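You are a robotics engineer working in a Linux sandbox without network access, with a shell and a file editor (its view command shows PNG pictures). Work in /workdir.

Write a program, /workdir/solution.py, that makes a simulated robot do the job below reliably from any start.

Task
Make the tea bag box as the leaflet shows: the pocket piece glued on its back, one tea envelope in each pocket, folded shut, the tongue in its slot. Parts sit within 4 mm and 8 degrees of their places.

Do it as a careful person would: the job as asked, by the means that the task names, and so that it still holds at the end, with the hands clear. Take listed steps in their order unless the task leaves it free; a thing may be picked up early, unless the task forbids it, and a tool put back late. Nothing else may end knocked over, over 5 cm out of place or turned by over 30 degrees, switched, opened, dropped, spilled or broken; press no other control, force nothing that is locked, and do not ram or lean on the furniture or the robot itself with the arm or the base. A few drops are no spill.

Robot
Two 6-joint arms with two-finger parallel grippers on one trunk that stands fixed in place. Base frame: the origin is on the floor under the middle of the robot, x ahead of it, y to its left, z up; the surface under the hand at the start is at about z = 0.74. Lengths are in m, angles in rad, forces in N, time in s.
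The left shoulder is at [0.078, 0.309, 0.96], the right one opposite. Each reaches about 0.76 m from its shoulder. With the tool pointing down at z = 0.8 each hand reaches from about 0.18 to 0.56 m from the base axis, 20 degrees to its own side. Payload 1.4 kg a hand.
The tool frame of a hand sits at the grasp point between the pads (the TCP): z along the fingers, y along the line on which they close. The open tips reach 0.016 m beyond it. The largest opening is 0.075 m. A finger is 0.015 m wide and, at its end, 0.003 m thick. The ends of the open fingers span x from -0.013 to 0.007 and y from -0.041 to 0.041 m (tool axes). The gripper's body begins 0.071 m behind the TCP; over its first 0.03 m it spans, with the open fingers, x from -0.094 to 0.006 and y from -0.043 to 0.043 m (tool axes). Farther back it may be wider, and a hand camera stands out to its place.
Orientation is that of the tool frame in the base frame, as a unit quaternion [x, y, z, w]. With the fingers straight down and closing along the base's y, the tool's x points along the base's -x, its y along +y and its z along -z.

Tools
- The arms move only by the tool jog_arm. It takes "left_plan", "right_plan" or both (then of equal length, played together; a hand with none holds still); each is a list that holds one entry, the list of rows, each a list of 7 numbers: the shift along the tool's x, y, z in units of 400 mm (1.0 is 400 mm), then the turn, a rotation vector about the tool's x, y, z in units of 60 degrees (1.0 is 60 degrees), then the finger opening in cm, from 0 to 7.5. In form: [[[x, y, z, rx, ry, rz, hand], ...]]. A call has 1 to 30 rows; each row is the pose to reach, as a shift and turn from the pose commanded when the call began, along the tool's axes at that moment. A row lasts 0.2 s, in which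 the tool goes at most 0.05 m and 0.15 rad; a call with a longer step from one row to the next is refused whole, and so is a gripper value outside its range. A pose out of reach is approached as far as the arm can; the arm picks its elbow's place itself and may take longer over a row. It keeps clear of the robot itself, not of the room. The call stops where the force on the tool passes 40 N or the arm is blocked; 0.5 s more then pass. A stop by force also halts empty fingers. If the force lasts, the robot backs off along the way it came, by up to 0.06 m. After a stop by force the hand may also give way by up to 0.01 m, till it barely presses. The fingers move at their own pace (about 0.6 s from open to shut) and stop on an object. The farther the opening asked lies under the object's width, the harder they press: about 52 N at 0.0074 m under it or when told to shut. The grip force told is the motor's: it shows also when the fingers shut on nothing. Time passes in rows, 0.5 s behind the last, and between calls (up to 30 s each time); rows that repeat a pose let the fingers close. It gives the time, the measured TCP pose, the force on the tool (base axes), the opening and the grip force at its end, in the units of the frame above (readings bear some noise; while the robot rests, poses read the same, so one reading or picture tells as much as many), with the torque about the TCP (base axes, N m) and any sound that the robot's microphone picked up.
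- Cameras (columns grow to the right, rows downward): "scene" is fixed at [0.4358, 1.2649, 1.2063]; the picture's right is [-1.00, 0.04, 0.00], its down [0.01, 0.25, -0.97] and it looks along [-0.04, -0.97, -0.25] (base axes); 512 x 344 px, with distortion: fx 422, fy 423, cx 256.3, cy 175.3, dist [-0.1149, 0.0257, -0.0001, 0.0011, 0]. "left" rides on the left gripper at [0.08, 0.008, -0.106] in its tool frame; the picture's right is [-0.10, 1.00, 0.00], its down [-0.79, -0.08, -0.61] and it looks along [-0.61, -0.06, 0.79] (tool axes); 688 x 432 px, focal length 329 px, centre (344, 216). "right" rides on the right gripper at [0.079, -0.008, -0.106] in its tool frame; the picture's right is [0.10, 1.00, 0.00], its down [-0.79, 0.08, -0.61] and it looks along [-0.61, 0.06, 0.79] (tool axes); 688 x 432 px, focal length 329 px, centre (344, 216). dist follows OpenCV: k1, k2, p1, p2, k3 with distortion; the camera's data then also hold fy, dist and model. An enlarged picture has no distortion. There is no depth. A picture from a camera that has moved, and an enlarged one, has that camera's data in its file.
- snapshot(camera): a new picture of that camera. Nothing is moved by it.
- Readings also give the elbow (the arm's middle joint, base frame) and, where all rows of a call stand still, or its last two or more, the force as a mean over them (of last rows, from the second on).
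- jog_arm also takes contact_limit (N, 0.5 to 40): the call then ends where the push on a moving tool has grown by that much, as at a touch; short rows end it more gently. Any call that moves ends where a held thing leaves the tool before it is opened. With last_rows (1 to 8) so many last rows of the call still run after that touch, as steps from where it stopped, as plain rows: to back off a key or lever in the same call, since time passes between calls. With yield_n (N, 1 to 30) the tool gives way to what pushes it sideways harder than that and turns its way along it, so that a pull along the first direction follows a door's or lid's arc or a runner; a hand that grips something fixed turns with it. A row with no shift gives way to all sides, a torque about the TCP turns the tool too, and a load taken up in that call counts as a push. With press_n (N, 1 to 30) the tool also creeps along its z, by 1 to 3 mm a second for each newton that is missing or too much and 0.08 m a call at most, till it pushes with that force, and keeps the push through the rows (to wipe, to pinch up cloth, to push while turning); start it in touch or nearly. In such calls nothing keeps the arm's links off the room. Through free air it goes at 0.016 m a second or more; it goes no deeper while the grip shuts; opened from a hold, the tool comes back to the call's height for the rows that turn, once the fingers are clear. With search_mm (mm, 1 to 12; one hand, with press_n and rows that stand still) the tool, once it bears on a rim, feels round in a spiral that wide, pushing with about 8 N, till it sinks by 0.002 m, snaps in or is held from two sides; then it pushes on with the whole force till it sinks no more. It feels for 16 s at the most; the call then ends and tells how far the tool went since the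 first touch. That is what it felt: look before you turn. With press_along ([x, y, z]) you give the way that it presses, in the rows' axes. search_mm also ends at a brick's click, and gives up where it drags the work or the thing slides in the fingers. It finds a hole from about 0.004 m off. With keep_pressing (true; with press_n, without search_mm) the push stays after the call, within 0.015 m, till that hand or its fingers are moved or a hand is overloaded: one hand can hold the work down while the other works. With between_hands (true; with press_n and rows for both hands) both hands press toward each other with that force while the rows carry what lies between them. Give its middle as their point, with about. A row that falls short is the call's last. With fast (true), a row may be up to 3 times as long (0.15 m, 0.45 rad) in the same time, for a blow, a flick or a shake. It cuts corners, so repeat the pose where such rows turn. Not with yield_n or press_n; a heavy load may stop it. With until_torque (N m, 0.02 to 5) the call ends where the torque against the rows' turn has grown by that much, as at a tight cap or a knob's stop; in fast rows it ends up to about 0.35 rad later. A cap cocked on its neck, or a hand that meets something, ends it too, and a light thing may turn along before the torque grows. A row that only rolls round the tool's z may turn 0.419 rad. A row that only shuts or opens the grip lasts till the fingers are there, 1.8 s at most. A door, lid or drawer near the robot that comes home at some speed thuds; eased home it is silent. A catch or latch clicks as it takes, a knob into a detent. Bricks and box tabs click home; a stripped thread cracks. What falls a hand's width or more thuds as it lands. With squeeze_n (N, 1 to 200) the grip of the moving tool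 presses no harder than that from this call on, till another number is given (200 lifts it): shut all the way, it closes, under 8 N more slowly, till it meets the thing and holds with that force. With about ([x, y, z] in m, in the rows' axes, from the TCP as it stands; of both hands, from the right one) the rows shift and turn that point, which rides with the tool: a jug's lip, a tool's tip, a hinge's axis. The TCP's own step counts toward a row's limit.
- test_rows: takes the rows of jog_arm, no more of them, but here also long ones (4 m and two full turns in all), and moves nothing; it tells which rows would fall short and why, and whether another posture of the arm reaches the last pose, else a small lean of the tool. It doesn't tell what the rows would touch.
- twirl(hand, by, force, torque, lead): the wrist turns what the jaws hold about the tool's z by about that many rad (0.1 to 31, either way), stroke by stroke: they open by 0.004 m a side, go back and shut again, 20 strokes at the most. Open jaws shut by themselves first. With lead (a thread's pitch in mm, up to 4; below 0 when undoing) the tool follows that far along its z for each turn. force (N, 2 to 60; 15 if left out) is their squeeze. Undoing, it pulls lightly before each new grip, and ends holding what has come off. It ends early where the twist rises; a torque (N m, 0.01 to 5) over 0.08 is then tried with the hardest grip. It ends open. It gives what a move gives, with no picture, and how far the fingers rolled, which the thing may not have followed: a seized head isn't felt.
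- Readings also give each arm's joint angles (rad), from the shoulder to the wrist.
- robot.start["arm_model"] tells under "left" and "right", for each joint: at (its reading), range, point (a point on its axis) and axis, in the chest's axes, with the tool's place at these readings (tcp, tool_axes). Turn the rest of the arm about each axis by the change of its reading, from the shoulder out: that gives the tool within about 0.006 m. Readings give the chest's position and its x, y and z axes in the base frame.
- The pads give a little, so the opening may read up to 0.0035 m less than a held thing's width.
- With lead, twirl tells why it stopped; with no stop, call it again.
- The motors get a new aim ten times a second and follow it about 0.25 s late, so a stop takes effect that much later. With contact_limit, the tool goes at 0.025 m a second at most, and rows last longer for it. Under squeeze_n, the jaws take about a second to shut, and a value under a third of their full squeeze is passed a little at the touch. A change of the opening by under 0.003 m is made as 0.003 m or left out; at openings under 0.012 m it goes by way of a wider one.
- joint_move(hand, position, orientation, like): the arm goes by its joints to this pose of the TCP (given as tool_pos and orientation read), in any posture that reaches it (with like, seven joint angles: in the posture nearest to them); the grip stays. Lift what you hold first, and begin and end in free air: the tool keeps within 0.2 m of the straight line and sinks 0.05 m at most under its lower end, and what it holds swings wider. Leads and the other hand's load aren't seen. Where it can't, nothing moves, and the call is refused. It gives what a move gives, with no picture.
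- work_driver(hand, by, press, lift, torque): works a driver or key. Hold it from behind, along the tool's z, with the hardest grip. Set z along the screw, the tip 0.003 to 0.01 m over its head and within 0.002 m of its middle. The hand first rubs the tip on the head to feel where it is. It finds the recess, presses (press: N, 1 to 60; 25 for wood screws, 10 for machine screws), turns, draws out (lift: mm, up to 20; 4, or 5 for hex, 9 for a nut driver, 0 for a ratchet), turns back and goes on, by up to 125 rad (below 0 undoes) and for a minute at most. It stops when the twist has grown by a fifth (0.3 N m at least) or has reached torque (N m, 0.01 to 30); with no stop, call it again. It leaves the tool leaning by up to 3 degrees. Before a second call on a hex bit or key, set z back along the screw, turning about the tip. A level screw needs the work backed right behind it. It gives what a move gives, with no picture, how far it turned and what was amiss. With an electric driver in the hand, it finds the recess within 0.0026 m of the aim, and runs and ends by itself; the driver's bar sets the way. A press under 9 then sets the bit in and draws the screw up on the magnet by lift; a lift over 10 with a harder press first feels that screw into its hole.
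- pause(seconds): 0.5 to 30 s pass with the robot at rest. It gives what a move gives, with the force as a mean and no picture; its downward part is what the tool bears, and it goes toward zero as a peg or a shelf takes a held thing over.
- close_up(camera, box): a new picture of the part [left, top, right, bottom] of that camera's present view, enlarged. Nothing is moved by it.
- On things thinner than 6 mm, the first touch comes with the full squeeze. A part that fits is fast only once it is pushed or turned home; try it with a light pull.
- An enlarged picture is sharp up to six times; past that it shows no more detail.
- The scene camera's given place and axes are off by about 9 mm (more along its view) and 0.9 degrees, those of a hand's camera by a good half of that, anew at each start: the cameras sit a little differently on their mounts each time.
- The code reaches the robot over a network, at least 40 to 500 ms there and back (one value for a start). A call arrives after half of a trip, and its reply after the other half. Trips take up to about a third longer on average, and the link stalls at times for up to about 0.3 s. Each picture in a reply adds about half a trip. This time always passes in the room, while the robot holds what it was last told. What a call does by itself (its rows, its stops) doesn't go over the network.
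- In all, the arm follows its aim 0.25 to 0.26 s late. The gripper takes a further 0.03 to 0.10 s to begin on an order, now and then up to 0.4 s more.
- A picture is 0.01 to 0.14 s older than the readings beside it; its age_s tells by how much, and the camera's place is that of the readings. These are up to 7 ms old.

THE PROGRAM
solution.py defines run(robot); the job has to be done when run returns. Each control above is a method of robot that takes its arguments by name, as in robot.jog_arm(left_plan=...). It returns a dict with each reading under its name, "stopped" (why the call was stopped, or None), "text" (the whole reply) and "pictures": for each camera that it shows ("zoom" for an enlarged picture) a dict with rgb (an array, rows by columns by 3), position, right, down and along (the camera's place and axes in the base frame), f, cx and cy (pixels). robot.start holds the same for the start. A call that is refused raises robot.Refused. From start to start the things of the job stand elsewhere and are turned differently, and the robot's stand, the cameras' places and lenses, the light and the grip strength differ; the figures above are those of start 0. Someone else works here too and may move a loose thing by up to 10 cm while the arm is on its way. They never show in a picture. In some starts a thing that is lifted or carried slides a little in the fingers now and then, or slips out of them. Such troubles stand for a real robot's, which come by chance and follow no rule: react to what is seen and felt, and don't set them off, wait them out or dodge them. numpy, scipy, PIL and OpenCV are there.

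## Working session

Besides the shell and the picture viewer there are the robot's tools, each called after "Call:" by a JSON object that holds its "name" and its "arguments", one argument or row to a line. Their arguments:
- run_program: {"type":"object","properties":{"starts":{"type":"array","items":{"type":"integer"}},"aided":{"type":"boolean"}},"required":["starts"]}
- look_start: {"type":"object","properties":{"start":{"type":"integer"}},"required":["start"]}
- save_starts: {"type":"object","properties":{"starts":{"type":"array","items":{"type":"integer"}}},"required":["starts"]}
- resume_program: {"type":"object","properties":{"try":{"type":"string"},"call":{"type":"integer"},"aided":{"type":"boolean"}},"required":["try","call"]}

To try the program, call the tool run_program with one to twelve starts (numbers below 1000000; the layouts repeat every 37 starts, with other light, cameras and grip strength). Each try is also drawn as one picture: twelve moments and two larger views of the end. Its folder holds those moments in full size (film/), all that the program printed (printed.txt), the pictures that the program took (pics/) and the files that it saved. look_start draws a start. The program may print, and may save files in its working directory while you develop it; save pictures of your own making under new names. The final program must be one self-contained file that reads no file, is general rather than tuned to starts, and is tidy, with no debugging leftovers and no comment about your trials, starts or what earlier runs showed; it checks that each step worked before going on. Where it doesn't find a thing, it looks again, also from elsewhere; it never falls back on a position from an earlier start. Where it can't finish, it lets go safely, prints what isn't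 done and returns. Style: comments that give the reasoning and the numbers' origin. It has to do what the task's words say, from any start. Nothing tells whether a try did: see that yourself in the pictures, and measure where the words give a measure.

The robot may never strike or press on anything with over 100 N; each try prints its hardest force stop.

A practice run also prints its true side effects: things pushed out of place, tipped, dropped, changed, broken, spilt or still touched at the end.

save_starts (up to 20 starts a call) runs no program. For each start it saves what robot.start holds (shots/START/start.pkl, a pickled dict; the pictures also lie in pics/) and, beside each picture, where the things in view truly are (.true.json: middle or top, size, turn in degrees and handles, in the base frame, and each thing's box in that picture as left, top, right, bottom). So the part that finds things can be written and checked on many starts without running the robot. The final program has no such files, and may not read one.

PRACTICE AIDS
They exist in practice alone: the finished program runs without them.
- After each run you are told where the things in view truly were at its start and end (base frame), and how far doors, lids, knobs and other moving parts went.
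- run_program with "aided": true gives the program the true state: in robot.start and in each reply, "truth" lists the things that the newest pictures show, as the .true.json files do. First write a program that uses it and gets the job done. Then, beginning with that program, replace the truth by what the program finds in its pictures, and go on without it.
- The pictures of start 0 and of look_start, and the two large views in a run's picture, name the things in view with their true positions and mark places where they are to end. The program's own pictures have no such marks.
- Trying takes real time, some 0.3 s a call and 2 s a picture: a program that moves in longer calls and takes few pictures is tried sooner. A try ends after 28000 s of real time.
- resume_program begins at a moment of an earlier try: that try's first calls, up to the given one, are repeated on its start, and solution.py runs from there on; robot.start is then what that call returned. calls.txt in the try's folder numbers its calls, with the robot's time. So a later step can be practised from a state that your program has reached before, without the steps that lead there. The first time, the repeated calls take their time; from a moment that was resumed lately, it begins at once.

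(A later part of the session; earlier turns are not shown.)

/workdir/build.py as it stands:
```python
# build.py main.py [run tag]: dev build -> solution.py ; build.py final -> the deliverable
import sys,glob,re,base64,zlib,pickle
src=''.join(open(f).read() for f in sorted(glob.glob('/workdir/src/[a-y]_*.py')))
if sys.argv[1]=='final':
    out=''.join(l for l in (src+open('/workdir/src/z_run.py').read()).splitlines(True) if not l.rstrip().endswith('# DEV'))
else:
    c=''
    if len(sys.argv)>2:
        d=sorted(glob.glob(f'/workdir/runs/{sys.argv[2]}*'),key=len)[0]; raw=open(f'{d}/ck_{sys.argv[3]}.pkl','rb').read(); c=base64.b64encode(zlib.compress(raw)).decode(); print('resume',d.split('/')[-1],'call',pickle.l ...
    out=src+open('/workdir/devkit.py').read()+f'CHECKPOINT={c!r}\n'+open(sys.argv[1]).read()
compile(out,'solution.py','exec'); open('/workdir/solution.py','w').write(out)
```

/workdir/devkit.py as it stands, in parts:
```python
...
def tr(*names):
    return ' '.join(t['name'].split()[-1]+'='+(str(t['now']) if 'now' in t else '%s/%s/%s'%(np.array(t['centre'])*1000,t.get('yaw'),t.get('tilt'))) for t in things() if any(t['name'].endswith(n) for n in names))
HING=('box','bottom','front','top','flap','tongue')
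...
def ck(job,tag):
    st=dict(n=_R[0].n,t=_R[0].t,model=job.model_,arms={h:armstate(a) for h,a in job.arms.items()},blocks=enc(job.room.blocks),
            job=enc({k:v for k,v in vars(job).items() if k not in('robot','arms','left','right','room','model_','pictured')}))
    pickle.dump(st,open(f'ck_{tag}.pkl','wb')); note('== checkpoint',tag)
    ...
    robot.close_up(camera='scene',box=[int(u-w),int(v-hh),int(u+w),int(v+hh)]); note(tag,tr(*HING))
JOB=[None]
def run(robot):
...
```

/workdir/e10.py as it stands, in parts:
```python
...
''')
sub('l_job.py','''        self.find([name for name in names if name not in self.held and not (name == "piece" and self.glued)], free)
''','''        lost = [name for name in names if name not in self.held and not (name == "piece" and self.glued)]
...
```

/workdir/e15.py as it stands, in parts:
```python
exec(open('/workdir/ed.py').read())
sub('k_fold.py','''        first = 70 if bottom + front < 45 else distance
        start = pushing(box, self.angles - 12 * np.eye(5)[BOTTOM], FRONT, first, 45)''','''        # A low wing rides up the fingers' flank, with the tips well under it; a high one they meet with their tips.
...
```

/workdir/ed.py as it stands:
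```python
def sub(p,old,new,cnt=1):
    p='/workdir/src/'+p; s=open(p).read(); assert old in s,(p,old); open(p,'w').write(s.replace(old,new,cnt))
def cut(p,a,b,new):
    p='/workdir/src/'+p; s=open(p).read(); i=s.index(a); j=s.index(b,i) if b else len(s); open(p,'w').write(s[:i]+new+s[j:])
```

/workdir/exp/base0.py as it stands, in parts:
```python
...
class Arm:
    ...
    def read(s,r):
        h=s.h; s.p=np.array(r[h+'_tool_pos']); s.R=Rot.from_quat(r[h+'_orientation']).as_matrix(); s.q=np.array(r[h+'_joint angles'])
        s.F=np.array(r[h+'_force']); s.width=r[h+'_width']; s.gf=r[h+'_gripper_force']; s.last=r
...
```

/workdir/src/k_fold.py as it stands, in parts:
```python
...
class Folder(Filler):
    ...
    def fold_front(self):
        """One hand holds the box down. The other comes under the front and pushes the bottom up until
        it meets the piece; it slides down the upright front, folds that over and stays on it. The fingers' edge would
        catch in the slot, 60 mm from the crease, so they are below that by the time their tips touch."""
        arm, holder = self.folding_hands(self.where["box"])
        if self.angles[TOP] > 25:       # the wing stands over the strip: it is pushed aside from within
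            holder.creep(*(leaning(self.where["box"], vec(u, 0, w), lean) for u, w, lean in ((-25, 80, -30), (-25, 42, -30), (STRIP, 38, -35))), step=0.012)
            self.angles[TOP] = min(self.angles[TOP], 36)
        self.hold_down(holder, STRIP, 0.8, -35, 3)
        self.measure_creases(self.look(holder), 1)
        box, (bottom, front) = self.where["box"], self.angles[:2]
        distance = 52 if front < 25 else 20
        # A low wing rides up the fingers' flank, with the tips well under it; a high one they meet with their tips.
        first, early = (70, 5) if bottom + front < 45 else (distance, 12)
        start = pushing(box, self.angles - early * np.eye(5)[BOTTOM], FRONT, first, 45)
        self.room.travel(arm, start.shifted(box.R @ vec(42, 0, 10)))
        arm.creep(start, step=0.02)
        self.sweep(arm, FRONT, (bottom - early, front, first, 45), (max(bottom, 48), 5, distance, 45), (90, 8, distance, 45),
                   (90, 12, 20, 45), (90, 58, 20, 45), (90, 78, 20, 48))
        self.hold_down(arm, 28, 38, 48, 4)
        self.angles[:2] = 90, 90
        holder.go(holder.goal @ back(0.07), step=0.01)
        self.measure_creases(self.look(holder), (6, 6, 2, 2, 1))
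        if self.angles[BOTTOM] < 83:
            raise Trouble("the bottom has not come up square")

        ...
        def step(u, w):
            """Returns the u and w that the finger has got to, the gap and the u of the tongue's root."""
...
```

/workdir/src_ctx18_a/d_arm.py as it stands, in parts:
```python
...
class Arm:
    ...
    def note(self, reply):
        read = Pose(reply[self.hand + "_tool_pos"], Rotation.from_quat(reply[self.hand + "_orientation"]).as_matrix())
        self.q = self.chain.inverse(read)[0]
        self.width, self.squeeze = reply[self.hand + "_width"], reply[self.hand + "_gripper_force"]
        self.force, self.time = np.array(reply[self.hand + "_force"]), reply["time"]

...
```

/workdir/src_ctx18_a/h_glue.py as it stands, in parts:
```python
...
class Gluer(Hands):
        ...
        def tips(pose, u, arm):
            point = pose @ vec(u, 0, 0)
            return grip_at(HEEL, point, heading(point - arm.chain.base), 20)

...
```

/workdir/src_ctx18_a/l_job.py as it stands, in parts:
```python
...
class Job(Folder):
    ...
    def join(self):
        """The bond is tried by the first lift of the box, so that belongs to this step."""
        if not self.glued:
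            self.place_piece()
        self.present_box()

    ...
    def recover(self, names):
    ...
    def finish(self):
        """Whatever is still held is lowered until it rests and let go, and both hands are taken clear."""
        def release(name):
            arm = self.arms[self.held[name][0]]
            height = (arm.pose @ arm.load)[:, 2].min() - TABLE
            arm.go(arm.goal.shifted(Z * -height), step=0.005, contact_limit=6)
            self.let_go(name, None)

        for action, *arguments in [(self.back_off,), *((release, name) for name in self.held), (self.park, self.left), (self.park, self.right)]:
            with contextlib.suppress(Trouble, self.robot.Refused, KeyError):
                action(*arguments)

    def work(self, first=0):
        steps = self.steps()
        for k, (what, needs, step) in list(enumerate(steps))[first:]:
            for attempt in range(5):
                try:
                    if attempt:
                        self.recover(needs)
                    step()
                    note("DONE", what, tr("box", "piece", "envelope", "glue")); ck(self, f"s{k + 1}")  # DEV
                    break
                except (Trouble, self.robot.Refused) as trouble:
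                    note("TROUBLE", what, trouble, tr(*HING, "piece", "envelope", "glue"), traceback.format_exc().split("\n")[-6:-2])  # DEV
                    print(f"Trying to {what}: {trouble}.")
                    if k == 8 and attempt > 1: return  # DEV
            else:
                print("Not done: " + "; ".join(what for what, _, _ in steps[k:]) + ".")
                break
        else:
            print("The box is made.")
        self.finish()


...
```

```bash
cd /workdir && cat > e16.py <<'E'
exec(open('/workdir/ed.py').read())
sub('k_fold.py','''        # A low wing rides up the fingers' flank, with the tips well under it; a high one they meet with their tips.
        first, early = (70, 5) if''','''        # A low wing rides up the fingers' flank; their tips are well under it, and 8 mm over the table at 12 degrees.
        first, early = (70, min(5, bottom - 12)) if''')
cut('l_job.py','''    def work(self, first=0):''',None,'''    def attempt(self, what, needs, step):
        """Whether a step has worked within five attempts. Besides the troubles that are looked out for, a call
        may be refused or a fit may fail on an odd picture: the answer is the same for all."""
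        for again in range(5):
            try:
                if again:
                    self.recover(needs)
                step()
                return True
            except Exception as trouble:
                note("TROUBLE" if isinstance(trouble, Trouble) else "CRASH", what, trouble, tr(*HING, "piece", "envelope", "glue"), traceback.format_exc().split("\\n")[-6:-2])  # DEV
                print(f"Trying to {what}: {trouble}.")
        return False

    def work(self):
        steps = self.steps()
        del steps[:getattr(self, "first", 0)]  # DEV
        while steps and self.attempt(*steps[0]):
            note("DONE", steps[0][0], tr("box", "piece", "envelope", "glue")); ck(self, f"s{10 - len(steps)}")  # DEV
            del steps[0]
        self.finish()
        print("Not done: " + "; ".join(what for what, _, _ in steps) + "." if steps else "The box is made.")
''')
sub('l_job.py','with contextlib.suppress(Trouble, self.robot.Refused, KeyError):','with contextlib.suppress(Exception):')
E
python3 e16.py; tail -32 src/l_job.py; grep -n "DEBUG = \|TOPVIEW" src/*.py
```

```text
        def release(name):
            arm = self.arms[self.held[name][0]]
            height = (arm.pose @ arm.load)[:, 2].min() - TABLE
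            arm.go(arm.goal.shifted(Z * -height), step=0.005, contact_limit=6)
            self.let_go(name, None)

        for action, *arguments in [(self.back_off,), *((release, name) for name in self.held), (self.park, self.left), (self.park, self.right)]:
                action(*arguments)

    def attempt(self, what, needs, step):
        """Whether a step has worked within five attempts. Besides the troubles that are looked out for, a call
        may be refused or a fit may fail on an odd picture: the answer is the same for all."""
        for again in range(5):
            try:
                if again:
                    self.recover(needs)
                step()
                return True
            except Exception as trouble:
                note("TROUBLE" if isinstance(trouble, Trouble) else "CRASH", what, trouble, tr(*HING, "piece", "envelope", "glue"), traceback.format_exc().split("\n")[-6:-2])  # DEV
                print(f"Trying to {what}: {trouble}.")
        return False

    def work(self):
        steps = self.steps()
        del steps[:getattr(self, "first", 0)]  # DEV
        while steps and self.attempt(*steps[0]):
            note("DONE", steps[0][0], tr("box", "piece", "envelope", "glue")); ck(self, f"s{10 - len(steps)}")  # DEV
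            del steps[0]
        self.finish()
        print("Not done: " + "; ".join(what for what, _, _ in steps) + "." if steps else "The box is made.")
```

```bash
cd /workdir && sed -i 's/^JOB=\[None\]/JOB=[None]; DEBUG=False; TOPVIEW=False/' devkit.py && grep -n "TOPVIEW\|DEBUG" src/*.py | grep -v "k_fold" ; python3 build.py final && python3 -m pyflakes solution.py 2>&1 | head; wc solution.py; python3 build.py m1.py; sed -n 81,335p src/h_glue.py
```

```text
python3.13: No module named pyflakes
  2471  17151 135777 solution.py
        arm.creep(self.where["bottle"] @ grip, step=0.015)
        arm.settle(0.001)
        # The bottle is round: its frame is turned so that -x faces the camera.
        self.where["bottle"] = Pose(self.where["bottle"].p, about(Z, heading(arm.pose.R[:, 1]) - 90))
        self.put("hole", self.where["bottle"])
        self.close_on(arm, "bottle")
        taken = arm.pose
        arm.creep(arm.goal.shifted(Z * 0.05), step=0.012)
        self.look_past("bottle", "hole")
        # The way back is the way out, so that the errors of the arm and of the camera cancel.
        self.bottle_home, self.hole_seen = taken @ self.held["bottle"][1], self.where["hole"].p

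    def white(self, view, points):
        """The share of these points of the blank at which glue shows."""
        return sample(cv2.dilate(view.mask("white"), np.ones((3, 3), np.uint8)), view.pixels(self.where["box"] @ np.array(points)), 0).mean()

    def wet_rows(self, ahead=90):
        """The rows that will still be wet so many seconds from now; placing the piece takes about 90."""
        return [v for v, time in self.dabbed.items() if self.left.time + ahead - time < OPEN_TIME]

    def check_rows(self):
        """Strike out the rows in which less than 4 dots show."""
        view = self.close_look(self.left, "box")
        self.sight(view, "box")
        for v in self.wet_rows():
            dots = np.array([self.white(view, [vec(u + a, v + b, 1) for a in (-2, 0, 2) for b in (-2, 0, 2)]) for u in DOTS])
            note("  dots", v, dots)  # DEV
            if np.sum(dots > 0.4) < 4:
                del self.dabbed[v]

    def glue(self):
        """See to it that there are two wet rows, as long as there is room for more, and that the bottle is back."""
        def wanted():
            return len(self.wet_rows()) < 2 and self.rows

        while wanted() or "bottle" in self.held:
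            if "bottle" not in self.held:
                self.take_bottle()
            while wanted():
                self.dab_row()
            self.return_bottle()
            self.check_rows()
        if not self.wet_rows():
            raise Trouble("there is no wet glue on the blank")

    def dab_row(self):
        """The glue flows where the nozzle is within 4 mm of the card. A nozzle that slides on the card may stick the
        blank to the table, so each dot is dabbed on from above. For the first one the nozzle comes down by
        steps until a drop shows, and for the others it goes just below that height."""
        arm, v = self.left, self.rows[0]

        def tip():
            return self.where["box"].inv() @ (arm.pose @ self.held["bottle"][1]).p

        def nozzle(u, w):
            return self.tool_for("bottle", Pose(self.where["box"] @ vec(u, v, w), about(Z, ahead)))

        ahead = heading(self.where["box"].p - arm.chain.base)
        for _ in range(4):
            self.room.travel(arm, nozzle(DOTS[0], 40))
            if self.look_past("bottle", "box") < 0.01:
                break
        arm.creep(nozzle(DOTS[0], 10), step=0.015)
        arm.settle(0.001)
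        del self.rows[0]
        heights = [10]
        for w in np.arange(7.5, -5, -1.2):
            arm.creep(nozzle(DOTS[0], w))
            view = self.look(arm)
            heights.append(tip()[2] / MM)
            drop = self.white(view, [tip() * (1, 1, 0) + vec(a, b, 0) for a in range(-5, 6) for b in range(-5, 6)])
            note("  drop", w, heights[-1], drop, arm.force)  # DEV
            if drop > 0.3:
                break
        else:
            raise Trouble("no glue flows")
        w = min(heights[-1] - 0.5, np.mean(heights[-2:]) - 1.4)
        for last, u in zip(DOTS, DOTS[1:]):
            arm.go(nozzle(last, w + 10), nozzle(u, w + 10), nozzle(u, w), step=0.006)
            for _ in range(4):
                if tip()[2] / MM < w + 0.3:
                    break
                arm.go(arm.goal.shifted(Z * -0.001))
            note("  dab", w, tip() / MM, arm.force)  # DEV
        arm.go(nozzle(DOTS[-1], 20))
        self.dabbed[v] = arm.time

    def return_bottle(self):
        """The cap has 1.3 mm of play in the hole. Where it bears on the rim, 10 mm higher than at home,
        places round about are tried."""
        arm = self.left

        def home():
            moved = (self.where["hole"].p - self.hole_seen) * (1, 1, 0)
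            raised = max(0, self.hole_seen[2] - self.bottle_home.p[2])      # it may have slid as it was lifted
            return self.bottle_home.shifted(moved * (np.linalg.norm(moved) > 0.004) + Z * raised)

        for _ in range(5):
            self.room.travel(arm, self.tool_for("bottle", home().shifted(Z * 0.045)))
            arm.settle()
            if self.look_past("bottle", "hole") < 0.003:
                break
        for offset in [np.zeros(3)] + [about(Z, a) @ vec(r, 0, 0) for r in (2, 4) for a in (0, 180, 90, 270, 45, 225, 135, 315)]:
            arm.creep(self.tool_for("bottle", home().shifted(offset + Z * 0.013)), step=0.008)
            arm.settle()
            arm.press(2, 0.02)
            short = (arm.pose @ self.held["bottle"][1]).p - home().p
            note("  home", offset / MM, short / MM, arm.force)  # DEV
            if short[2] < 0.0045:
                break
            arm.go(arm.goal.shifted(Z * 0.008), step=0.008)
            self.check_held("bottle")
        else:
            raise Trouble("the bottle does not go into its holder")
        self.put("hole", None)
        self.let_go("bottle", self.stance("bottle", arm.pose @ self.held["bottle"][1])[1])
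        self.sight(self.look(arm), "bottle")

    def hover(self, name, other, place, stages):
        """Bring a held thing down over its place, place(), by stages (height, tolerance). At each it is
        moved until a picture shows it that near."""
        arm, points = self.arms[self.held[name][0]], self.whole(name)
        self.room.travel(arm, self.tool_for(name, place().shifted(Z * stages[0][0])))
        for height, within in stages:
            for k in range(6):
                arm.creep(self.tool_for(name, place().shifted(Z * height)), step=0.015)
                arm.settle(within / 3)
                self.look_past(name, other)
                miss = arm.pose @ self.held[name][1] @ points - place().shifted(Z * height) @ points
                note("  hover", height, np.linalg.norm(miss[:, :2], axis=1).mean() / MM, miss.mean(0) / MM)  # DEV
                if np.linalg.norm(miss[:, :2], axis=1).mean() < within * (1 + k / 4):
                    break
            else:
                raise Trouble(f"the {name} cannot be brought to its place")

    def gauge_piece(self):
        """Measure the held piece closely, by the end of its plate that shows against the bare table."""
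        arm, view = self.left, self.look(self.left)
        self.check_held("piece", view)
        held, camera = self.held["piece"][1], arm.mount()
        end = 44.5 * np.sign((held.inv() @ camera.p)[0])
        zoom = self.enlarge(view, held @ np.array([vec(end, -39, 0), vec(end, 39, 0), vec(end / 3, 0, 0)]), camera)
        x, shares = fit([(v, shape, "card", lambda x, shape=shape: (held.nudged(x) @ shape.points, camera))
                         for v, shape in ((view, PIECE), (zoom, PLATE))], [0.002] * 3 + [0.02] * 3, ROUGH[1:])
        note("  gauge", shares, x[:3] / MM, np.degrees(x[3:]))  # DEV
        if shares.min() < 0.3:
            raise Trouble("the piece is not to be made out in the hand")
        self.held["piece"] = (arm.hand, held.nudged(x))

    def gauge_blank(self, view):
        """The same for the blank under the piece. Its creases do not show, so its far end is measured."""
        box = self.where["box"]
        far = (TONGUE_END, -95) if (box.inv() @ view.camera.p)[0] > 0 else (140, FRONT_END)
        zoom = self.enlarge(view, box @ np.array([vec(u, v, 0) for u in far for v in (-40, 40)]))
        views = [self.past(v, "piece") for v in (view, zoom)]
        box = locate(views[:1], BLANK, "card", box, UNMOVED)[0]
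        box, share = locate(views, BLANK, "card", box, [0.003] * 3 + [0.015] * 3, ROUGH[1:])
        note("  blank", share, box.minus(self.where["box"])[:3] @ box.R / MM)  # DEV
        if share < 0.6:
            raise Trouble("the blank is not to be made out")
        self.put("box", box)

    def post_watch(self):
        """Set the right hand's camera to look across the blank, as nearly square to it as the arms allow."""
        arm, box = self.right, self.where["box"]
        beside = np.concatenate([self.left.bulk()] + [balls for h in (0, 0.04) for balls in self.left.balls(
            self.left.joints_for(self.tool_for("piece", box.shifted(Z * h))))]) + vec(0, 0, 0, 35)
        poses = [facing(box @ vec(15, 0, 15), pointing(box.yaw + side + skew, pitch, roll), distance)
                 for skew in (0, 12, -12, 24, -24, 36, -36, 48, -48, 60, -60) for side in (90, -90)
                 for pitch in (33, 24, 42) for distance in (0.3, 0.35, 0.4) for roll in (0, 25, -25)]
        self.room.travel(arm, first_good(poses, lambda p: self.room.ease(arm, [p], beside=beside) / 1.5, "watch the piece"))

    def gauge_across(self, piece):
        """The piece's pose on the blank, put right by the right hand's camera, which has both in one picture. It
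        shows the very ways in which the piece can slide between the pads: along the blank, up, and tilting."""
        def placed(u, w, tilt, roll=0.0):
            return piece.nudged(np.array((u, 0, w, roll, tilt, 0)))

        view, box = self.look(self.right), self.where["box"]
        box, camera = locate([view.without(PIECE, box @ piece @ PIECE.points)], FACE, "face", box, [0.005] * 3 + [0.02] * 3)[0], view.camera
        rough = fit([(view.without(BLANK, box @ BLANK.points), PIECE, "card", lambda x: (box @ placed(*x) @ PIECE.points, camera))],
                    (0.005, 0.005, 0.1), ROUGH)[0]
        piece = placed(*rough)
        ends = [self.enlarge(view, box @ FACE.points[part]) for part in (FACE.points[:, 0] < -0.1, FACE.points[:, 0] > 0.16)]
        close = self.enlarge(view, box @ piece @ PIECE.points)
        box, flat = locate([v.without(PIECE, box @ piece @ PIECE.points) for v in (view, close, *ends)],
                           FACE, "face", box, [0.003] * 3 + [0.02] * 3, ROUGH[2:])
        # The piece hangs 0.35 mm farther from this camera than the other one has it (measured).
        farther = box @ Pose(vec(0, -0.35 * np.sign((box.inv() @ camera.p)[1]), 0))
        x, sharpness = match_piece(close, close.without(BLANK, box @ BLANK.points), lambda x: farther @ placed(*x) @ PIECE.points,
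                                   np.array((0.004, 0.004, 0.07, 0.025)))
        note("  across", flat, sharpness, piece.p / MM, rough[:2] / MM, np.degrees(rough[2]), x[:2] / MM, np.degrees(x[2:]), "cam", box.inv() @ view.camera.p / MM)  # DEV
        if flat < 0.6 or sharpness < 0.28:
            raise Trouble("the piece is not to be made out from the side")
        return placed(*x[:3])

    def gauge_both(self):
        """The left hand's camera tells how the blank lies crosswise, and the right one's all the rest."""
        arm = self.left
        if not arm.gripping:
            raise Trouble("the piece has slipped out")
        self.gauge_blank(self.look(arm))
        tool = self.where["box"].inv() @ arm.pose
        self.held["piece"] = (arm.hand, tool.inv() @ self.gauge_across(tool @ self.held["piece"][1]))

    def line_up(self):
        """The plate is only 3 mm shorter than the back panel, and if it lies 1 mm off along the blank, its edge
        keeps a wing from folding. The arm cannot be set that closely, so it comes down again and again
        until it happens to stop right."""
        arm, corners = self.left, PLATE.points[:4]

        def miss():
            return (self.where["box"].inv() @ arm.pose @ self.held["piece"][1] @ corners - corners) / MM

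        for k in range(30):
            arm.alight(self.tool_for("piece", self.where["box"].shifted(Z * 0.007)))
            within = 0.25 + 0.015 * k
            if k % 5 == 4 or np.abs(miss()[:, 0]).max() < within + 0.2:
                self.gauge_both()
                note("  line up", k, miss()[:, 0], miss().mean(0), miss()[:, 2])  # DEV
                if np.all(np.abs(miss() - (0, 0, 6.5)) < (within, 1.5, 2.5)):
                    return
        raise Trouble("the piece cannot be brought to its place")

    def place_piece(self):
        arm = self.left
        if "bottle" in self.held:
            self.glue()
        self.lay_piece()
        self.glue()
        self.take(arm, "piece", self.placing_grips(self.where["box"]))
        aside = first_good([arm.goal.shifted(Z * h) for h in (0.06, 0.04, 0.02)],       # above its own shadow
                           lambda p: self.room.ease(arm, [p]), "raise the piece")
        arm.go(aside, step=0.01)
        self.gauge_piece()
        for _ in range(4):
            self.room.travel(arm, self.tool_for("piece", self.where["box"].shifted(Z * 0.025)))
            if self.sight(self.past(self.look(arm), "piece"), "box") < 0.01:
                break
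        self.post_watch()
        self.gauge_both()
        self.line_up()
        if not self.wet_rows(30):
            raise Trouble("the glue has dried")
        # The glue takes hold within seconds of the first touch, however the piece stands then: so the
        # piece is not pushed into it but let go from these few mm, and falls flat.
        aimed = self.where["box"].inv() @ arm.pose @ self.held["piece"][1]; side = (self.held["piece"][1].inv() @ arm.mount().p)[0]  # DEV
        self.let_go("piece", None, 0.04)
        self.glued = True
        self.put("box", self.stance("box", self.where["box"])[1])
        with contextlib.suppress(Trouble): note("PIECE OFFSET aimed", aimed.p / MM, "camera end", side, "dropped", self.gauge_across(Pose(aimed.p * Y, about(Z, aimed.yaw))))  # DEV
```

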